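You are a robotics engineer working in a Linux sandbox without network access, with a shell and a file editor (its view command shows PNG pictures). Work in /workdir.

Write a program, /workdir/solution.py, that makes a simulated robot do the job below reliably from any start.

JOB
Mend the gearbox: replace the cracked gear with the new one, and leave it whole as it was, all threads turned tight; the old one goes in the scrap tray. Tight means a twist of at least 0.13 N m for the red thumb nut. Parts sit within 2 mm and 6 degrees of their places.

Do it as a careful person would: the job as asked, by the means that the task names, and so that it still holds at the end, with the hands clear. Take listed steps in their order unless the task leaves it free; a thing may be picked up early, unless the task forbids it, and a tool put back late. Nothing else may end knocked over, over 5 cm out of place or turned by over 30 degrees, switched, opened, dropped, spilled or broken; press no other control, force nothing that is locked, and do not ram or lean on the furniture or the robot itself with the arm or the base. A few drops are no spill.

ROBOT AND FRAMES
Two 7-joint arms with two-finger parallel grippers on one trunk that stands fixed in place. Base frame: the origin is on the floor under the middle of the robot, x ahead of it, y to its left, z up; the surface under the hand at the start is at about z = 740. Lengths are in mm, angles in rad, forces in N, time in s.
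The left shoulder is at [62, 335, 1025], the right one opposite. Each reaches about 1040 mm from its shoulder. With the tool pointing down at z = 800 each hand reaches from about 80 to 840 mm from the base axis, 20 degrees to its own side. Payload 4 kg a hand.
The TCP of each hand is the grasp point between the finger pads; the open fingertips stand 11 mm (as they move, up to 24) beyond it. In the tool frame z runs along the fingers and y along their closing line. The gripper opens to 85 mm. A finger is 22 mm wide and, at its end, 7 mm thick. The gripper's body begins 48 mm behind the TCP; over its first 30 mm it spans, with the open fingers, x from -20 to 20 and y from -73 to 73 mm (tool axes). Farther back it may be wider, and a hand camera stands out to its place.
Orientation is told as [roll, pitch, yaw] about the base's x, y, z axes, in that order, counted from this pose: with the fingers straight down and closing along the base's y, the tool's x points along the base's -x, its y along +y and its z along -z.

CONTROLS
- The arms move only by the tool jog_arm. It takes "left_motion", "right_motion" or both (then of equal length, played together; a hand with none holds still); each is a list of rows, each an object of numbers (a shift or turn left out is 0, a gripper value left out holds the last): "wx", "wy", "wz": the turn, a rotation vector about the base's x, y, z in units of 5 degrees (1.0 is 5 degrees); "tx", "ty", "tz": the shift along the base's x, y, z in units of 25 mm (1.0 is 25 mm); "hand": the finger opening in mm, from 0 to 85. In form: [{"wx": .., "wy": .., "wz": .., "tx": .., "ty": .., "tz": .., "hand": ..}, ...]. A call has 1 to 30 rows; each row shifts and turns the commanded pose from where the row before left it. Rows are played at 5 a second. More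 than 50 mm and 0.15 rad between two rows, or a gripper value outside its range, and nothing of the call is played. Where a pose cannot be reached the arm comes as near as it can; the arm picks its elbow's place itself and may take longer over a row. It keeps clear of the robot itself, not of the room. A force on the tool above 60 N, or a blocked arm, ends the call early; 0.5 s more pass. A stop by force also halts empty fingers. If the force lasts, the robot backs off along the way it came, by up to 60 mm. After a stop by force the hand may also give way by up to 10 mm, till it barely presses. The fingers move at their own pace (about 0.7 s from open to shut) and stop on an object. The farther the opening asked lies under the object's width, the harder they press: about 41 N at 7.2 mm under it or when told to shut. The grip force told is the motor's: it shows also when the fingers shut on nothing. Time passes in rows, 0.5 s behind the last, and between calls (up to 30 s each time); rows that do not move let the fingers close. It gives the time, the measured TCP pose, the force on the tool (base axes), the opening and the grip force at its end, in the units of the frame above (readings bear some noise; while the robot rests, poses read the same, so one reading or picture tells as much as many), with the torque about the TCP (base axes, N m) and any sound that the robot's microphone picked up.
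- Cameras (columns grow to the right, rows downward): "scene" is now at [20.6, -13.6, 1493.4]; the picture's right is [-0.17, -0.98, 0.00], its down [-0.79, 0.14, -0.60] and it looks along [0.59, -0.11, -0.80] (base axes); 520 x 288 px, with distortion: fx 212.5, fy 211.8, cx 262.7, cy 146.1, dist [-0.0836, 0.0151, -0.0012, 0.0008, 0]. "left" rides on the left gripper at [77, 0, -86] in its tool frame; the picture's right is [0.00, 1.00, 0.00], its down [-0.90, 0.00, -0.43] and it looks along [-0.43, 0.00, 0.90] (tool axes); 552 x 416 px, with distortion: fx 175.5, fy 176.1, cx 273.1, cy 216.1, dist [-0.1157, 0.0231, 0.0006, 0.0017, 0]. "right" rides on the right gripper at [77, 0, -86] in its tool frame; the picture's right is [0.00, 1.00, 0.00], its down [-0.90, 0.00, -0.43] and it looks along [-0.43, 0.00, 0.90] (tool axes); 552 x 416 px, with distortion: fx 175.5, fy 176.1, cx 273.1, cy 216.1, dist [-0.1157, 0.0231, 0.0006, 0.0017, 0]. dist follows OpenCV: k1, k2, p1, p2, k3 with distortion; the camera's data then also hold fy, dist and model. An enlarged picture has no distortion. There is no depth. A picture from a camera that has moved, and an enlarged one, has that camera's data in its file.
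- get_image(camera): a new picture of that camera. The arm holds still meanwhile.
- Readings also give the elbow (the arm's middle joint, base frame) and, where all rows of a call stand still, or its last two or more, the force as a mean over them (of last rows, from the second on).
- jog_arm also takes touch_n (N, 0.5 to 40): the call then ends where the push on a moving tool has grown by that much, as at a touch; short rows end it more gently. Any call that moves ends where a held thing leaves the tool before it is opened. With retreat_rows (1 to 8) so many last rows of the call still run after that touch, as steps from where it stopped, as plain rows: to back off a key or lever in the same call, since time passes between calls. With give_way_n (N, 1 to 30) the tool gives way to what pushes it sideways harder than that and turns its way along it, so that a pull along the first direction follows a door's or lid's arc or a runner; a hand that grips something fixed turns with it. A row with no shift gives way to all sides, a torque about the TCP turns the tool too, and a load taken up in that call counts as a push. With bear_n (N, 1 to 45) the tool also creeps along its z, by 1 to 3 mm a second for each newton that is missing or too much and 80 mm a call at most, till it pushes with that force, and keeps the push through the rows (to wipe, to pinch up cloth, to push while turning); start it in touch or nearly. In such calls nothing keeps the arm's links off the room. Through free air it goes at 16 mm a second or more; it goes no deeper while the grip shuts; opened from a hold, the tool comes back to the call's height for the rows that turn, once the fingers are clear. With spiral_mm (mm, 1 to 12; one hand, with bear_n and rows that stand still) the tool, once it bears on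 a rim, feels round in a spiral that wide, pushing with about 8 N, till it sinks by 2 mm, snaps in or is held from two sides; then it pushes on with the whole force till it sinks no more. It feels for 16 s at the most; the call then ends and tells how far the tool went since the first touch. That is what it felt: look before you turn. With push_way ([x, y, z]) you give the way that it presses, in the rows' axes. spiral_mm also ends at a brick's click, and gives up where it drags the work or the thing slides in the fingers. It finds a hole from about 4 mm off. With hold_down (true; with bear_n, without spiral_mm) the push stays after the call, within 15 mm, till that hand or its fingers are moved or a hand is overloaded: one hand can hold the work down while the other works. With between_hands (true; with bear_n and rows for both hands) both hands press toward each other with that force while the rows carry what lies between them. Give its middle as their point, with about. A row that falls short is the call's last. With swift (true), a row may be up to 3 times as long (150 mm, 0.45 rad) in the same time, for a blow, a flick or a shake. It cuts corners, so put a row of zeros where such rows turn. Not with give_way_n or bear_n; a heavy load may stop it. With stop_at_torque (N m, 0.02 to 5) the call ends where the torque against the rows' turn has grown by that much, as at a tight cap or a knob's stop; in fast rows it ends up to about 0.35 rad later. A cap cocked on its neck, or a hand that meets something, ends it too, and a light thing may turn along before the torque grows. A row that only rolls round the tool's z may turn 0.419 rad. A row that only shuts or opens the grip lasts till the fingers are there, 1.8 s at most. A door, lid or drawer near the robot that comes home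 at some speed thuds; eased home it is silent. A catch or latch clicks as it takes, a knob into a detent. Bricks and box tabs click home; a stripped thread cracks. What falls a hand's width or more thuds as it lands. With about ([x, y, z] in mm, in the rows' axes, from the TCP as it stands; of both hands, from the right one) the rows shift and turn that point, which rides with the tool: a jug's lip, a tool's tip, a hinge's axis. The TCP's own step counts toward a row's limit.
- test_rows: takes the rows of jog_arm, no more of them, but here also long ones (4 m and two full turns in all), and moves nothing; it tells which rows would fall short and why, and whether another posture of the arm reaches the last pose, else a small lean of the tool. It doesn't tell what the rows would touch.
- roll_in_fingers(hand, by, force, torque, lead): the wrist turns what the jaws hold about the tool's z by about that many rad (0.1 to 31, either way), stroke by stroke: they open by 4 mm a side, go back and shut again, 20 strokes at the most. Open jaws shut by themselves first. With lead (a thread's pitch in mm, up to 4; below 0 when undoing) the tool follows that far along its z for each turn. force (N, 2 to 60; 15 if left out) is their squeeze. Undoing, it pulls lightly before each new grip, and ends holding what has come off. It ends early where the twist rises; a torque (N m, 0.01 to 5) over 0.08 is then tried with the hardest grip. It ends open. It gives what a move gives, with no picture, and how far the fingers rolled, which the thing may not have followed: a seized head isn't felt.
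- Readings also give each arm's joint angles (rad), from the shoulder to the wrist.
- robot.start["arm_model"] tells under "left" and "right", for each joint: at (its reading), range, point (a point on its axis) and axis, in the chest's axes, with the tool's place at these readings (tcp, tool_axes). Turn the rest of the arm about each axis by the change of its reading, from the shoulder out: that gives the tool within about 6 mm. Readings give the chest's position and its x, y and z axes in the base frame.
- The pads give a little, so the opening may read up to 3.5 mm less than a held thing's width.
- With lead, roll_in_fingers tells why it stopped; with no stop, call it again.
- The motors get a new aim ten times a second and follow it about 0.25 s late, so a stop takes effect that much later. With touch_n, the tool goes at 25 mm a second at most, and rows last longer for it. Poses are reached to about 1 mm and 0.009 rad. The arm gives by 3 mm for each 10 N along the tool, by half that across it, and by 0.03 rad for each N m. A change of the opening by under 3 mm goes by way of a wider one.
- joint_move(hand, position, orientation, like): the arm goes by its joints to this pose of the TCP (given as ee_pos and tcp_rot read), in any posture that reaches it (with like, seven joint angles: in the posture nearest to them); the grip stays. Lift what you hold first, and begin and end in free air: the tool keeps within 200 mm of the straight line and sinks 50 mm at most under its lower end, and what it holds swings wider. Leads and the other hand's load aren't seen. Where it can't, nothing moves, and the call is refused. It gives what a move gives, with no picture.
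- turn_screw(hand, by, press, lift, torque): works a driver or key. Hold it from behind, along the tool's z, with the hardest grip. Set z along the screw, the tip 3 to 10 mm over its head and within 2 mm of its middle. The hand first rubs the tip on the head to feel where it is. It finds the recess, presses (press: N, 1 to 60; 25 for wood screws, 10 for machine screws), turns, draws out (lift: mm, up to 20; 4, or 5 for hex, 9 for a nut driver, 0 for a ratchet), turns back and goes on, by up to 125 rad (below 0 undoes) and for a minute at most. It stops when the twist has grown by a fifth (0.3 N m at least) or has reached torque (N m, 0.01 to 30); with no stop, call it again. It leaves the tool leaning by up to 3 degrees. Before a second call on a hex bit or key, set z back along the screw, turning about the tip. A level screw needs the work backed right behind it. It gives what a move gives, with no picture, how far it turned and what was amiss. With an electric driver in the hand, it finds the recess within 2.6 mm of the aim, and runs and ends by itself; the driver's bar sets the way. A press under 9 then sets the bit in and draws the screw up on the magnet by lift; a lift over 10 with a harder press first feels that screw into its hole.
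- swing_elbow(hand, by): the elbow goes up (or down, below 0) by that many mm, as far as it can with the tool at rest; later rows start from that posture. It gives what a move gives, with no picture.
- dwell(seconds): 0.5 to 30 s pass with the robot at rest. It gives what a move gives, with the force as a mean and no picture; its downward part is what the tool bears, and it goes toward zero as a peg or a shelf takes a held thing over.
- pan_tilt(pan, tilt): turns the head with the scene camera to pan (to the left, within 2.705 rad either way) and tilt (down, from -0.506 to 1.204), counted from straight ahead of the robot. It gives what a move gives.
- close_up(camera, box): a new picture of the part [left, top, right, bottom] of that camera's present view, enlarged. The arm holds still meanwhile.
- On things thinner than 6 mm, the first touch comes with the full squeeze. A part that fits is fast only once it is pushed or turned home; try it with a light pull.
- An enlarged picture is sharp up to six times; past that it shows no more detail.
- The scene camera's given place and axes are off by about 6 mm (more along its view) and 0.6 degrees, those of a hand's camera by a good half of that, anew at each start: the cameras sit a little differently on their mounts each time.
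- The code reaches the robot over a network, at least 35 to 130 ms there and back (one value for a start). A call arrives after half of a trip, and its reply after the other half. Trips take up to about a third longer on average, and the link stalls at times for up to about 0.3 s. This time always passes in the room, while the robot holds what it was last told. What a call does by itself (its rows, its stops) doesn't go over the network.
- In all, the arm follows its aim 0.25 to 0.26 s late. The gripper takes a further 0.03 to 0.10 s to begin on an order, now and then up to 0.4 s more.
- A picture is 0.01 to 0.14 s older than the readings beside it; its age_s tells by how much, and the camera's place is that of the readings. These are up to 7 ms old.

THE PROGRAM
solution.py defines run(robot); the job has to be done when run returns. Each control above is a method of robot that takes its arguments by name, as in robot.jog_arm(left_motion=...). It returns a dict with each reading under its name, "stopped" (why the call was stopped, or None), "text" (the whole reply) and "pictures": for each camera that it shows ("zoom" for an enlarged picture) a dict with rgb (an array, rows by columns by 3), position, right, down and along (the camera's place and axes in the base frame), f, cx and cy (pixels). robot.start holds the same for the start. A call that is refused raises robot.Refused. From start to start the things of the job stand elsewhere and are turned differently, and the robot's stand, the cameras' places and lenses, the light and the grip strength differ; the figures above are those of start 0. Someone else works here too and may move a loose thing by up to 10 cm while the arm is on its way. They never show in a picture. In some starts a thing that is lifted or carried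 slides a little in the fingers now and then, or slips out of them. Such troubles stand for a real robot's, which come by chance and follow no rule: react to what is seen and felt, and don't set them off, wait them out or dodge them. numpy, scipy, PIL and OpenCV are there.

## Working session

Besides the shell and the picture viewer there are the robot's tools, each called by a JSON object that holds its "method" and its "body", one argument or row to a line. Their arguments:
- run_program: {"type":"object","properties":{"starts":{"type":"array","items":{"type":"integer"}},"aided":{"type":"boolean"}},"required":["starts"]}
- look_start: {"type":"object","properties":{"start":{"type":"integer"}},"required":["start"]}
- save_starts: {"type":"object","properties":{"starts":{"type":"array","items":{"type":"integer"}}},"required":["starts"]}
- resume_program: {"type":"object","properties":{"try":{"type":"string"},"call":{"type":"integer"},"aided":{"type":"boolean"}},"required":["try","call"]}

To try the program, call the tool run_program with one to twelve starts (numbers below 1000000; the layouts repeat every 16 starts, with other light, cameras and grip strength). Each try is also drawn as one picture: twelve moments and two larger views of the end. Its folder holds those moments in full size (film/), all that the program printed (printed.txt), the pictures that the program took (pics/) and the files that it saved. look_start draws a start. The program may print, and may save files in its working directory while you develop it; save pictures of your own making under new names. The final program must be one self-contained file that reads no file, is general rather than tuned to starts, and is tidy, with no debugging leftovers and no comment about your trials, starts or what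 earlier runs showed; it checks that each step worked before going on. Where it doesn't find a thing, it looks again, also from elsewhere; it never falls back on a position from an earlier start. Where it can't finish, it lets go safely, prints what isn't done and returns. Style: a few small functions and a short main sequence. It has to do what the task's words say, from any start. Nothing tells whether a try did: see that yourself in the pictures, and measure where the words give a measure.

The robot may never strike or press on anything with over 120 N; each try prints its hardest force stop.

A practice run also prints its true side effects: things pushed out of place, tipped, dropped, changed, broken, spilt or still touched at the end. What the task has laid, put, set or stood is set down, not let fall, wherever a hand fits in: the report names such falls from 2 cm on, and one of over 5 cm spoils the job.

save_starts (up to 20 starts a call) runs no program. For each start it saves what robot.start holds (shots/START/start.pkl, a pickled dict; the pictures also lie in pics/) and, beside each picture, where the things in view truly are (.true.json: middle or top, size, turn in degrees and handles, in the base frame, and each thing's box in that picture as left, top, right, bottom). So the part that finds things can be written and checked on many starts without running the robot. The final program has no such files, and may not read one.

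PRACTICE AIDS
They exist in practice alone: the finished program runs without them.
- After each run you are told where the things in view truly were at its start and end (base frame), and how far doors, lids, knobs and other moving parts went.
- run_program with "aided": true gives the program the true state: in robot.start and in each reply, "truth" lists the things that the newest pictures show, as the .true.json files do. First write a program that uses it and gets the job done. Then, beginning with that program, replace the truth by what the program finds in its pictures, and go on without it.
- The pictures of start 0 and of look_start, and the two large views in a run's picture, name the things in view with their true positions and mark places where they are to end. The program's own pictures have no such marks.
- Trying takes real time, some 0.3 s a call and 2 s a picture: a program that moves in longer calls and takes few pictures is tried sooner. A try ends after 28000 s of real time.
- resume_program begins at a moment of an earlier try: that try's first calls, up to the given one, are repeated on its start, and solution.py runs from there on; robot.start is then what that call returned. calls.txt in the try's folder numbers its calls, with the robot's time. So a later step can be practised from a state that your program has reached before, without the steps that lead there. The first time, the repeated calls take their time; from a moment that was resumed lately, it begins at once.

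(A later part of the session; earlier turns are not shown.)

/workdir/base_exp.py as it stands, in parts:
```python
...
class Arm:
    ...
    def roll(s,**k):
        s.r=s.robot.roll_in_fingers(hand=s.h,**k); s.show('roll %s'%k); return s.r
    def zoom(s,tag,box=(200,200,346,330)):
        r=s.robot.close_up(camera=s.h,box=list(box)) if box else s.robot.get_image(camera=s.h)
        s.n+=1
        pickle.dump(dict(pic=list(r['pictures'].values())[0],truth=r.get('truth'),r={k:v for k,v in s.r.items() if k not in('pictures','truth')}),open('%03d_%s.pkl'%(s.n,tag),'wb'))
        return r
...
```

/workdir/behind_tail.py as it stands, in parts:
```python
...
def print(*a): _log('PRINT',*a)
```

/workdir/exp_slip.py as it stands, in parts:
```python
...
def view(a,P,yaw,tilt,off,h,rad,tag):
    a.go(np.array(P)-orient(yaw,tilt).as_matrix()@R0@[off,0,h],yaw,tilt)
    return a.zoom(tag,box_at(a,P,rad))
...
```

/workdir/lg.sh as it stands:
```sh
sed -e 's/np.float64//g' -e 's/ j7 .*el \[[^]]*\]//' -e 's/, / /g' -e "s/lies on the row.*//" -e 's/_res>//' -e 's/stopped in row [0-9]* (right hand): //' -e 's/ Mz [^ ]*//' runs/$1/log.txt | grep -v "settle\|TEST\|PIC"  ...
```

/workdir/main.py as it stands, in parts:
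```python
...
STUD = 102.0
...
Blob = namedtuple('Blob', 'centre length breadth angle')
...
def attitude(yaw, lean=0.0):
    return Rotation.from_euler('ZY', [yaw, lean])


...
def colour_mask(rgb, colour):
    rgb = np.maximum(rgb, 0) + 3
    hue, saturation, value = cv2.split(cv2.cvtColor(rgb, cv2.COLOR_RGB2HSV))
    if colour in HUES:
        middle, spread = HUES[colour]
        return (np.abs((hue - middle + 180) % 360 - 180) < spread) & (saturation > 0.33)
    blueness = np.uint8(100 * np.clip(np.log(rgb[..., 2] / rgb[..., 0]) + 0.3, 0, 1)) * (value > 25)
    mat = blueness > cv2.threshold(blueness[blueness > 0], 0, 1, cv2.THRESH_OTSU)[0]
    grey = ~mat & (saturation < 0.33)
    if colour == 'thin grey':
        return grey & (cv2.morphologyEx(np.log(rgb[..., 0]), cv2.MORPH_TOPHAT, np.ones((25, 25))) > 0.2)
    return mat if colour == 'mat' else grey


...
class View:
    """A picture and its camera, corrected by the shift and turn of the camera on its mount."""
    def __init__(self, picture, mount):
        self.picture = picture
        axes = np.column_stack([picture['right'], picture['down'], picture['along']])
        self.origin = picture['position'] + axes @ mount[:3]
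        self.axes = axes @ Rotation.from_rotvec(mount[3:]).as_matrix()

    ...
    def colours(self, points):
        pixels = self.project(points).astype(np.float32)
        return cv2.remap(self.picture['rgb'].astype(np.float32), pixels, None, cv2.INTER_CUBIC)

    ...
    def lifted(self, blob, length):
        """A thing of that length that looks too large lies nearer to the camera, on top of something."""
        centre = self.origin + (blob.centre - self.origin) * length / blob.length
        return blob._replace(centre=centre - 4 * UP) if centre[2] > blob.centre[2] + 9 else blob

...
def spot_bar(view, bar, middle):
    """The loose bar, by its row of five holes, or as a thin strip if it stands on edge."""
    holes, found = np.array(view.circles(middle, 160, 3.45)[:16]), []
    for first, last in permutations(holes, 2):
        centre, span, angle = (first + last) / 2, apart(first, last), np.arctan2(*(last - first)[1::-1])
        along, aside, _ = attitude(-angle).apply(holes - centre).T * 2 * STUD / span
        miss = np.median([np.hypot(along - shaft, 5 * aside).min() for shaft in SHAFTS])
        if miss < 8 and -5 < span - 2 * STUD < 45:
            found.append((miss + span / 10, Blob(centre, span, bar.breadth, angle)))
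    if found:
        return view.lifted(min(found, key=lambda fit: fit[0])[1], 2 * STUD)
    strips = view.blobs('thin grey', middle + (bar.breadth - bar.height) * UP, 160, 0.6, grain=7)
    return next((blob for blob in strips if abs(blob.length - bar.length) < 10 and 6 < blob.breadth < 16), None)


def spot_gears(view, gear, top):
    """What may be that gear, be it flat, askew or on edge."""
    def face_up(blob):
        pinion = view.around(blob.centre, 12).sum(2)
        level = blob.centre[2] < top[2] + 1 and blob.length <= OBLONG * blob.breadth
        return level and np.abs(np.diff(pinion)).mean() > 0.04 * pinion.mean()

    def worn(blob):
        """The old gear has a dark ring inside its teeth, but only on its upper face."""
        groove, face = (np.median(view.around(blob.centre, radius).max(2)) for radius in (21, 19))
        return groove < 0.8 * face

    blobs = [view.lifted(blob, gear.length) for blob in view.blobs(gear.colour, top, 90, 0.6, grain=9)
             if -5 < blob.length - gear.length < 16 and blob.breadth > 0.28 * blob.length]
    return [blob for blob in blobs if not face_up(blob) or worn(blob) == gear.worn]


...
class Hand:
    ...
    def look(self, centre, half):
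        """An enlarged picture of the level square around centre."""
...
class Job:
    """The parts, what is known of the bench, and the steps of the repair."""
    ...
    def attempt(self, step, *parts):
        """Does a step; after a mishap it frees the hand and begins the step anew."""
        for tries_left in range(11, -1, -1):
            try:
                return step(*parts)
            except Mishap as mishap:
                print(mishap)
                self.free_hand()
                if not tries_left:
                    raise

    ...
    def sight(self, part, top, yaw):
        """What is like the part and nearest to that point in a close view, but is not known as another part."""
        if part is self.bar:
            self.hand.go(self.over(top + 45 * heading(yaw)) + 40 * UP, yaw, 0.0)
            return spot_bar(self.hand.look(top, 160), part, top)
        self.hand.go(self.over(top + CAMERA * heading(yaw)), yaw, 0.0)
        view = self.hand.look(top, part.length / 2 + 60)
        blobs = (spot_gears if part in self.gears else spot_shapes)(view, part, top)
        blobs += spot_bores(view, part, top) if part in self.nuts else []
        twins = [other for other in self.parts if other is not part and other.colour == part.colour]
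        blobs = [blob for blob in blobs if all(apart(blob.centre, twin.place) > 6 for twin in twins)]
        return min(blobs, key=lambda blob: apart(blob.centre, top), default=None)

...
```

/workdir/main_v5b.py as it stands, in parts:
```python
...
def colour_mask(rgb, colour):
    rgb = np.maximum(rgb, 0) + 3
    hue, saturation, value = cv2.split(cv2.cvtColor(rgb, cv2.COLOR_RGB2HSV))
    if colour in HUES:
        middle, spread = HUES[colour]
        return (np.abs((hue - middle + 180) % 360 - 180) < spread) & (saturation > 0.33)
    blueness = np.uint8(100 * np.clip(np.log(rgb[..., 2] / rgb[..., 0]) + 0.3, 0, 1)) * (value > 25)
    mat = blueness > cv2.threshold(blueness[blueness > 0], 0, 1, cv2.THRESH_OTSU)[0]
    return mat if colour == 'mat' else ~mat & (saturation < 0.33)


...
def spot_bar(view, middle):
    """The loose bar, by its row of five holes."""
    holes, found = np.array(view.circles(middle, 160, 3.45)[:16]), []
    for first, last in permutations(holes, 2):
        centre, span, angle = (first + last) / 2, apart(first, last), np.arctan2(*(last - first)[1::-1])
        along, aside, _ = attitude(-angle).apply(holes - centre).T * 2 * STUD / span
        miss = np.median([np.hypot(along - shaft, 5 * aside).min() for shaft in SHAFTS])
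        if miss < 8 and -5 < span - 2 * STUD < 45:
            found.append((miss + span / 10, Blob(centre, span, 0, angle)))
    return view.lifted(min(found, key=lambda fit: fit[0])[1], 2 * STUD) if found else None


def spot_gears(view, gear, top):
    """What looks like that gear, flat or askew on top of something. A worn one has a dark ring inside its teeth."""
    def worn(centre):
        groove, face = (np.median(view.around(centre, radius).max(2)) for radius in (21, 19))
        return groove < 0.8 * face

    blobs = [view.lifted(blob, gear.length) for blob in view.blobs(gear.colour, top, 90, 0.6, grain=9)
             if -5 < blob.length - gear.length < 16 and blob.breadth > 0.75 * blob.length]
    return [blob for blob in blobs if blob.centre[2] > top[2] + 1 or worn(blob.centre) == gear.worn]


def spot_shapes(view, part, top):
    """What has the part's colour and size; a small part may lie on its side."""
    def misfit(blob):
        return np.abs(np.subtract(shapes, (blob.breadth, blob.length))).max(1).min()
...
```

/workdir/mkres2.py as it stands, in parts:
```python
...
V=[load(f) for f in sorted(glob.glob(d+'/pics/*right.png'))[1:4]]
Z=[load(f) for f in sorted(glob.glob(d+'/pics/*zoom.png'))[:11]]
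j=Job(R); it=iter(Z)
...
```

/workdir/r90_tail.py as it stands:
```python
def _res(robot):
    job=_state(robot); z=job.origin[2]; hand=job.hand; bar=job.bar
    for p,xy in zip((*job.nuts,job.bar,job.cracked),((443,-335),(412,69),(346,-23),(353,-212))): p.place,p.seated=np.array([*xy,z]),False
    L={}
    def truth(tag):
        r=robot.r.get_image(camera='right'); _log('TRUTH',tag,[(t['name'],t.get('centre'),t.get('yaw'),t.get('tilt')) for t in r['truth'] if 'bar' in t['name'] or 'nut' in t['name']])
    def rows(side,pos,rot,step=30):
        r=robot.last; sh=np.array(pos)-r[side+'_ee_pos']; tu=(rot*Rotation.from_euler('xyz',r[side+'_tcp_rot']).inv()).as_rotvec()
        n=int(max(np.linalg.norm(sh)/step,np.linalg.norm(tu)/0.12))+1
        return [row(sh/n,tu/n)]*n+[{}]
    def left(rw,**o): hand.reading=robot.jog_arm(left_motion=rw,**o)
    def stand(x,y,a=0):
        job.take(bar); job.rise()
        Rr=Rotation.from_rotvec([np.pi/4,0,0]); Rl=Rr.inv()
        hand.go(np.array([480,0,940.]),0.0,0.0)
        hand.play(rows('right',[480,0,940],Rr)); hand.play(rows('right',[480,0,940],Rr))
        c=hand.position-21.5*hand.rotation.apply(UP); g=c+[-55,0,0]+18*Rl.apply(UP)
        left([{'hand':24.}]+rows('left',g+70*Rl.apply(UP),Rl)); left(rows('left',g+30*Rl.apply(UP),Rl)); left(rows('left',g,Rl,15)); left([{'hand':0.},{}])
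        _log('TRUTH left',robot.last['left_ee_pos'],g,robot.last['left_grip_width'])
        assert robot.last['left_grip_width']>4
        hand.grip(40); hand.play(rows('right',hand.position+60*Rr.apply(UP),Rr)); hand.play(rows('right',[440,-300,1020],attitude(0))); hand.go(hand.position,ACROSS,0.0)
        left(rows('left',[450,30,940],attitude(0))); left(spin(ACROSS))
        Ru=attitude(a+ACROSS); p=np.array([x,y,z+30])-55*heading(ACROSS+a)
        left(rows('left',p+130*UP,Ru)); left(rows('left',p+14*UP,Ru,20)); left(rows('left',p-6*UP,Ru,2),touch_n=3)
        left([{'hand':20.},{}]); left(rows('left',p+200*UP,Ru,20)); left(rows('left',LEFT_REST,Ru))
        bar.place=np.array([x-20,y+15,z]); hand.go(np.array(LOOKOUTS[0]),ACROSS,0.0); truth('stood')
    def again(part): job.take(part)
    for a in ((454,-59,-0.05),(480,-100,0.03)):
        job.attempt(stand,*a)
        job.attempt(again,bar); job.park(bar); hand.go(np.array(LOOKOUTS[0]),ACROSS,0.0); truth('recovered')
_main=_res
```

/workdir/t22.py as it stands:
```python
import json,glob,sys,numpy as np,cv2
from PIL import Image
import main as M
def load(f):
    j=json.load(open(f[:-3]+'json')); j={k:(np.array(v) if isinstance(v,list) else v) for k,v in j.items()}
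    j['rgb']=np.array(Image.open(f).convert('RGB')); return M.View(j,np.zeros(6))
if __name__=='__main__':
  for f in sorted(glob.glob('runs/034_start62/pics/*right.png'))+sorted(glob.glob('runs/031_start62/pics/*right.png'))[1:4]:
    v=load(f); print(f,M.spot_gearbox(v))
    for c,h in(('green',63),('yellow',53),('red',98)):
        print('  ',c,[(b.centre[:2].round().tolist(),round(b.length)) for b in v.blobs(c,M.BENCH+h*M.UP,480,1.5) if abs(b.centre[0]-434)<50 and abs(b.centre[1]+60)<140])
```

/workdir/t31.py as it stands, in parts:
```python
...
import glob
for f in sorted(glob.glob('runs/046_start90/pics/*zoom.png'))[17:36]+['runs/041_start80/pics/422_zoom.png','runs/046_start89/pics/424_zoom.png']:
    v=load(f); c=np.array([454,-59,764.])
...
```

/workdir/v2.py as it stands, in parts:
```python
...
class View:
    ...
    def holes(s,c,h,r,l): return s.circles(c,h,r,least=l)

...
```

View /workdir/m1.png

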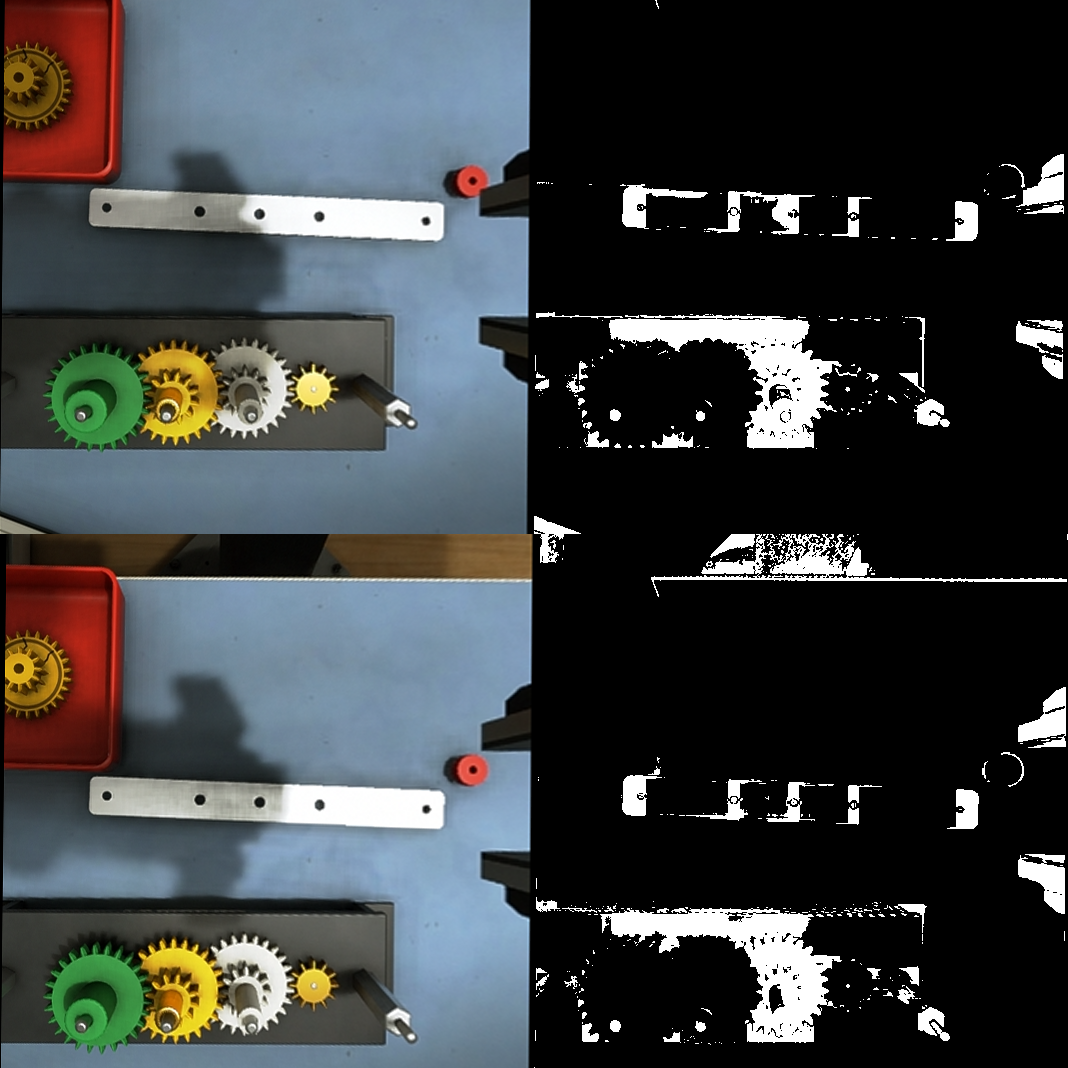

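```bash
cd /workdir && python3 - <<'EOF'
s=open('main.py').read()
def rep(a,b):
    global s
    assert s.count(a)==1,(s.count(a),a)
    s=s.replace(a,b)
rep('''    grey = ~mat & (saturation < 0.33)
    if colour == 'thin grey':
        return grey & (cv2.morphologyEx(np.log(rgb[..., 0]), cv2.MORPH_TOPHAT, np.ones((25, 25))) > 0.2)
    return mat if colour == 'mat' else grey
''','''    return mat if colour == 'mat' else ~mat & (saturation < 0.33)
''')
rep('''    """The loose bar, by its row of five holes, or as a thin strip if it stands on edge."""
''','''    """The loose bar, by its row of five holes."""
''')
a=s.index("    if found:\n        return view.lifted(min(found"); b=s.index("\n\ndef spot_gears")
s=s[:a]+'''    return view.lifted(min(found, key=lambda fit: fit[0])[1], 2 * STUD) if found else None


def spot_bar_on_edge(view, bar, middle):
    """A thin strip that is brighter than both its sides, for the bar's length and no farther."""
    grid = np.dstack(np.meshgrid(np.arange(-190, 190), np.arange(-100, 100), bar.breadth - bar.rim))
    strip = np.tile(np.pad(np.ones(bar.length), 20, constant_values=-1), (3, 1)) / (3 * bar.length)
    found = []
    for angle in np.arange(0, np.pi, 0.02):
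        points = middle + grid @ attitude(-angle).as_matrix()
        red = view.colours(points)[..., 0]
        ridge = cv2.erode(red, np.ones((3, 1))) > 1.15 * np.maximum(np.roll(red, 7, 0), np.roll(red, -7, 0)) + 3
        _, score, _, (j, i) = cv2.minMaxLoc(cv2.filter2D(np.float32(ridge), -1, strip, borderType=cv2.BORDER_CONSTANT))
        found.append((score, Blob(points[i, j], bar.length, bar.height, angle)))
    score, blob = max(found, key=lambda fit: fit[0])
    return blob if score > 0.8 else None
'''+s[b:]
rep('''            return spot_bar(self.hand.look(top, 160), part, top)
''','''            view = self.hand.look(top, 160)
            return spot_bar(view, part, top) or spot_bar_on_edge(view, part, top)
''')
open('main.py','w').write(s)
EOF
cat > t34.py <<'EOF'
from t27 import *
import main,inspect,time,json
exec(inspect.getsource(spot_bar_on_edge).replace('return blob if score > 0.8 else None','return score,blob'))
bar=Job(R).bar
def show(n,v):
    c=np.array([v.origin[0],v.origin[1]+32,748.4]); t=time.process_time(); s,b=spot_bar_on_edge(v,bar,c)
    print(n,c[:2].round(),round(s,2),b.centre[:2].round(),round(np.degrees(b.angle)),'holes' if spot_bar(v,bar,c) else '',round(time.process_time()-t,1))
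for f in sorted(glob.glob('runs/052_start90/*sight-look.pkl'))[2:20]:
    d=pickle.load(open(f,'rb')); show(f[17:20],View(d['pic'],d['mount']))
for f in sorted(glob.glob('runs/046_start90/pics/*zoom.png'))[17:28]: show(f[-12:-9],load(f))
for d in sorted(glob.glob('runs/046_start*')):
    for f in sorted(glob.glob(d+'/pics/*zoom.png'))[11:]:
        if 1008<json.load(open(f[:-3]+'json'))['position'][2]<1025: show(d[-2:],load(f)); break
EOF
python3 t34.py | tail -42; awk 'length>120' main.py
```

```text
004 [453. -62.] 0.99 [454. -61.] 87  2.3
005 [452. -61.] 0.29 [ 504. -174.] 89 holes 2.1
006 [467. -61.] 0.35 [487. -98.] 88 holes 2.1
007 [466. -61.] 0.3 [ 407. -155.] 179 holes 2.2
008 [432. -62.] 0.3 [ 505. -174.] 89 holes 2.3
009 [352.  -5.] 0.28 [242.  93.] 0 holes 2.4
010 [459. -87.] 0.98 [ 482. -106.] 92  2.4
014 [ 487. -111.] 0.98 [ 481. -106.] 92  2.4
015 [ 533. -112.] 0.98 [ 480. -105.] 92  2.2
016 [ 482. -105.] 0.98 [ 481. -106.] 92  2.2
017 [ 392. -111.] 1.0 [ 481. -106.] 92  2.2
018 [ 533. -193.] 0.75 [ 653. -157.] 69  2.2
019 [ 393. -192.] 0.81 [ 482. -151.] 92  2.2
020 [532. -31.] 0.87 [ 481. -105.] 92  2.2
021 [393. -32.] 0.87 [ 481. -105.] 92  2.2
022 [ 355. -215.] 0.37 [ 291. -265.] 88  2.1
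027 [ 478. -107.] 0.98 [ 481. -106.] 92  2.2
030 [459. -85.] 0.98 [ 481. -106.] 92  2.2
339 [353.  -5.] 0.19 [196.   8.] 32 holes 2.1
394 [427. -43.] 0.98 [451. -59.] 87  2.1
402 [452. -65.] 0.98 [454. -59.] 87  2.1
404 [ 532. -109.] 0.97 [452. -61.] 87  2.0
406 [ 393. -111.] 0.92 [453. -70.] 87  2.1
408 [ 533. -190.] 0.8 [ 653. -152.] 70  2.1
410 [ 392. -190.] 0.56 [ 447. -152.] 86  2.1
412 [532. -29.] 0.98 [453. -59.] 87  2.0
414 [393. -28.] 0.98 [453. -54.] 87  2.0
416 [ 354. -212.] 0.55 [ 449. -163.] 89  2.1
427 [457. -60.] 0.98 [453. -59.] 87  2.0
84 [284.  -3.] 0.28 [196.  36.] 89 holes 2.1
85 [455. -58.] 0.38 [380.  43.] 179 holes 2.0
86 [444. -32.] 0.34 [ 505. -121.] 91 holes 2.0
87 [394.  91.] 0.18 [400.  84.] 91 holes 2.0
88 [233.  26.] 0.26 [242.   9.] 89 holes 2.1
89 [395. -44.] 0.32 [ 437. -221.] 88  2.0
90 [353.  -5.] 0.19 [196.   8.] 32 holes 2.0
91 [344. -45.] 0.28 [361.  58.] 9 holes 2.0
92 [393.  89.] 0.17 [330.  -2.] 83 holes 1.9
93 [394. -44.] 0.33 [ 432. -218.] 89 holes 2.0
94 [344.  58.] 0.22 [426. -42.] 79 holes 2.0
95 [392. -45.] 0.3 [ 458. -127.] 89 holes 2.0
```

```bash
cd /workdir && sed -i 's/return blob if score > 0.8 else None/return blob if score > 0.85 else None/' main.py && sed -i 's/((454,-59,-0.05),(480,-100,0.03))/((480,-100,0.03),)/; s/job.attempt(again,bar); job.park(bar);/job.attempt(job.put_on,bar);/' r90_tail.py && cat main.py dev_tail.py state_tail.py r90_tail.py | sed 's/for tries_left in range(11, -1, -1)/for tries_left in range(4, -1, -1)/' > solution.py && python3 -m py_compile solution.py
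```

```text
(no output)
```

{"method": "resume_program", "body": {
  "try": "046_start90",
  "call": 346,
  "aided": true
}}

```text
start 90: the program ran to its end; ended at 805 s after 80 calls; force stops 0; side effects: none; picture: runs/053_start90/film.png
truly, at the start (base frame, mm): white gear middle [534.0, -76.0, 799.0], turned -90.0 degrees; new gear middle [507.0, -370.0, 749.0], turned -103.0 degrees; green gear middle [534.0, -153.0, 808.0], turned -90.0 degrees; bridge bar middle [534.0, -110.0, 826.0], turned -90.0 degrees; red thumb nut middle [534.0, -8.0, 836.0], turned -90.0 degrees; red thumb nut middle [534.0, -212.0, 836.0], turned -90.0 degrees; cracked gear middle [534.0, -114.0, 794.0], turned -90.0 degrees; scrap tray top [354.0, -212.0, 744.0], turned -91.0 degrees; motor pinion middle [534.0, -38.0, 781.0], turned to 0.0 degrees (shut 0.0, open 360.0); gearbox leaflet middle [783.0, -90.0, 873.0], turned -111.0 degrees; scrap tray middle [354.0, -212.0, 754.0], turned -91.0 degrees; black plug middle [500.0, 317.0, 745.0], turned -90.0 degrees
truly, at the end (base frame, mm): white gear middle [534.0, -76.0, 799.0], turned -90.0 degrees; new gear middle [534.0, -114.0, 794.0], turned -102.0 degrees; green gear middle [534.0, -152.0, 808.0], turned -86.0 degrees; brass sleeve middle [534.0, -115.0, 812.0], turned -59.0 degrees; bridge bar middle [534.0, -111.0, 826.0], turned -90.0 degrees; red thumb nut middle [412.0, 69.0, 746.0], turned -77.0 degrees; red thumb nut middle [443.0, -335.0, 746.0], turned -77.0 degrees; cracked gear middle [352.0, -212.0, 753.0], turned -90.0 degrees; scrap tray top [352.0, -212.0, 744.0], turned -91.0 degrees; motor pinion middle [534.0, -38.0, 781.0], turned to 0.0 degrees (shut 0.0,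 open 360.0); scrap tray middle [352.0, -212.0, 754.0], turned -91.0 degrees; black lead middle [392.0, 362.0, 743.0]; blue lead middle [392.0, 522.0, 743.0]; black plug middle [500.0, 407.0, 745.0], turned -90.0 degrees; blue plug middle [500.0, 477.0, 745.0], turned -90.0 degrees; black plug middle [500.0, 317.0, 745.0], turned -90.0 degrees
truly, parts that move: motor pinion turns from 0 (shut) to 360 (open) degrees: 0 at the start, 0 to 0 on the way, 0 at the end
the bar stood on edge
the bar lay too near the deck
```

```bash
cd /workdir; cp main.py solution.py; cp main.py main_v12.py; sh lg.sh 053_start90 | grep "TRUTH\|PRINT\|rake \|close_in (\|Error\|reach\|slide_on>lower" | cut -c1-200 | head -30; diff main_v11.py main.py
```

```text
  # close_in ('bar' True [346.3 -23.3 740.4] (1.582) np.False_)
TRUTH left [426.4 28.3 938.1] [425.29979342  28.57899931 937.97358307] 8.1
TRUTH stood [('bridge bar' [478.0 -102.0 752.0] -88.0 90) ('red thumb nut' [412.0 69.0 746.0] -77.0 0) ('red thumb nut' [443.0 -335.0 746.0] -77.0 0)]
  # close_in ('bar' True [478.2 -104.8 740.4] (3.171) True)
43 put_on:bar>take>grasp>lay_out>rake 744.6 [460.6 -104.7 786.9] [0.002 -0.003 0.005] F [-2.2 -0.1 4.6] w 0.0 29.4 
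PRINT the bar stood on edge
  # close_in ('bar' True [462.9 -103.2 740.4] (1.594) np.False_)
53 put_on:bar>take>grasp>lay_out>rake 766.0 [426.5 -101.6 771.8] [0.004 -0.007 0.002] F [4.6 0.0 7.6] w 0.0 28.7 
PRINT the bar lay too near the deck
  # close_in ('bar' True [427.7 -103.6 740.4] (1.543) np.False_)
75 put_on:bar>slide_on>lower>go 800.6 [533.7 -110.5 848.2] [-0.004 0.0 1.572] F [1.1 0.6 0.4] w 23.7 38.5 ["touch 
TRUTH recovered [('bridge bar' [534.0 -111.0 826.0] -90.0 180) ('red thumb nut' [412.0 69.0 746.0] -77.0 0) ('red thumb nut' [443.0 -335.0 746.0] -77.0 0)]
26a27
> SLIDE = 5.0                                     # a held part may have slid this far in the fingers
281c282
< def spot_bar(view, middle):
---
> def spot_bar(view, bar, middle):
289c290
<             found.append((miss + span / 10, Blob(centre, span, 0, angle)))
---
>             found.append((miss + span / 10, Blob(centre, span, bar.breadth, angle)))
292a294,308
> def spot_bar_on_edge(view, bar, middle):
>     """A thin strip that is brighter than both its sides, for the bar's length and no farther."""
>     grid = np.dstack(np.meshgrid(np.arange(-190, 190), np.arange(-100, 100), bar.breadth - bar.rim))
>     strip = np.tile(np.pad(np.ones(bar.length), 20, constant_values=-1), (3, 1)) / (3 * bar.length)
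>     found = []
>     for angle in np.arange(0, np.pi, 0.02):
>         points = middle + grid @ attitude(-angle).as_matrix()
>         red = view.colours(points)[..., 0]
>         ridge = cv2.erode(red, np.ones((3, 1))) > 1.15 * np.maximum(np.roll(red, 7, 0), np.roll(red, -7, 0)) + 3
>         _, score, _, (j, i) = cv2.minMaxLoc(cv2.filter2D(np.float32(ridge), -1, strip, borderType=cv2.BORDER_CONSTANT))
>         found.append((score, Blob(points[i, j], bar.length, bar.height, angle)))
>     score, blob = max(found, key=lambda fit: fit[0])
>     return blob if score > 0.85 else None
> 
> 
676c692
<                 part.toppled = part.length < 100 and blob.length > OBLONG * blob.breadth
---
>                 part.toppled = blob.length / blob.breadth > OBLONG * part.length / part.breadth
687c703,704
<             return spot_bar(self.hand.look(top, 160), top)
---
>             view = self.hand.look(top, 160)
>             return spot_bar(view, part, top) or spot_bar_on_edge(view, part, top)
773,774c790,805
<     def rake(self, bar):
<         """Where the deck leaves a finger no room behind the bar, draws the bar out with the shut fingers on top."""
---
>     def rake(self, spot, shift):
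>         """Bears on what lies at that spot with the shut fingers, and draws it along."""
>         hand = self.hand
>         hand.grip(0)
>         hand.go(self.over(spot), self.yaw - ACROSS, 0.0)
>         hand.lower(spot + FINGERTIP * UP)
>         hand.play([row(shift / 10)] * 10, bear_n=8)
>         self.rise()
> 
>     def lay_out(self, bar):
>         """Tips the bar to its freer side if it stands on edge; draws it out if a finger has no room behind it."""
>         if bar.toppled:
>             obstacles = cKDTree(self.obstacles(bar)[:, :2])
>             edge, way = bar.place + outline(bar.length, bar.breadth, bar.angle - ACROSS), 18 * heading(bar.angle)
>             self.rake(bar.place, max(way, -way, key=lambda shift: obstacles.query((edge + shift)[:, :2])[0].min()))
>             raise Mishap('the bar stood on edge')
777,783c808,809
<             hand, away = self.hand, np.sign(aside.mean()) * heading(self.yaw + ACROSS)
<             spot = bar.place + max(DECK[1] + 18 - abs(aside.mean()), 0) * away
<             hand.grip(0)
<             hand.go(self.over(spot), self.yaw - ACROSS, 0.0)
<             hand.lower(spot + FINGERTIP * UP)
<             hand.play([row(4 * away)] * 10, bear_n=8)
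<             self.rise()
---
>             away = np.sign(aside.mean()) * heading(self.yaw + ACROSS)
>             self.rake(bar.place + max(DECK[1] + 18 - abs(aside.mean()), 0) * away, 40 * away)
792c818
<                 self.rake(part)
---
>                 self.lay_out(part)
839c865
<         for angle in [rock] * 4 + [-rock] * 7 + [None]:
---
>         for tries, angle in enumerate([rock] * 4 + [-rock] * 7 + [None]):
842c868
<             if -5 < gap < 1.5:
---
>             if -SLIDE < gap < (1.5 if tries < 4 else SLIDE):
846c872
<             if gap > SHAFT_TOP - part.level - 3:
---
>             if gap > max(SHAFT_TOP - part.level - 3, SLIDE):
```

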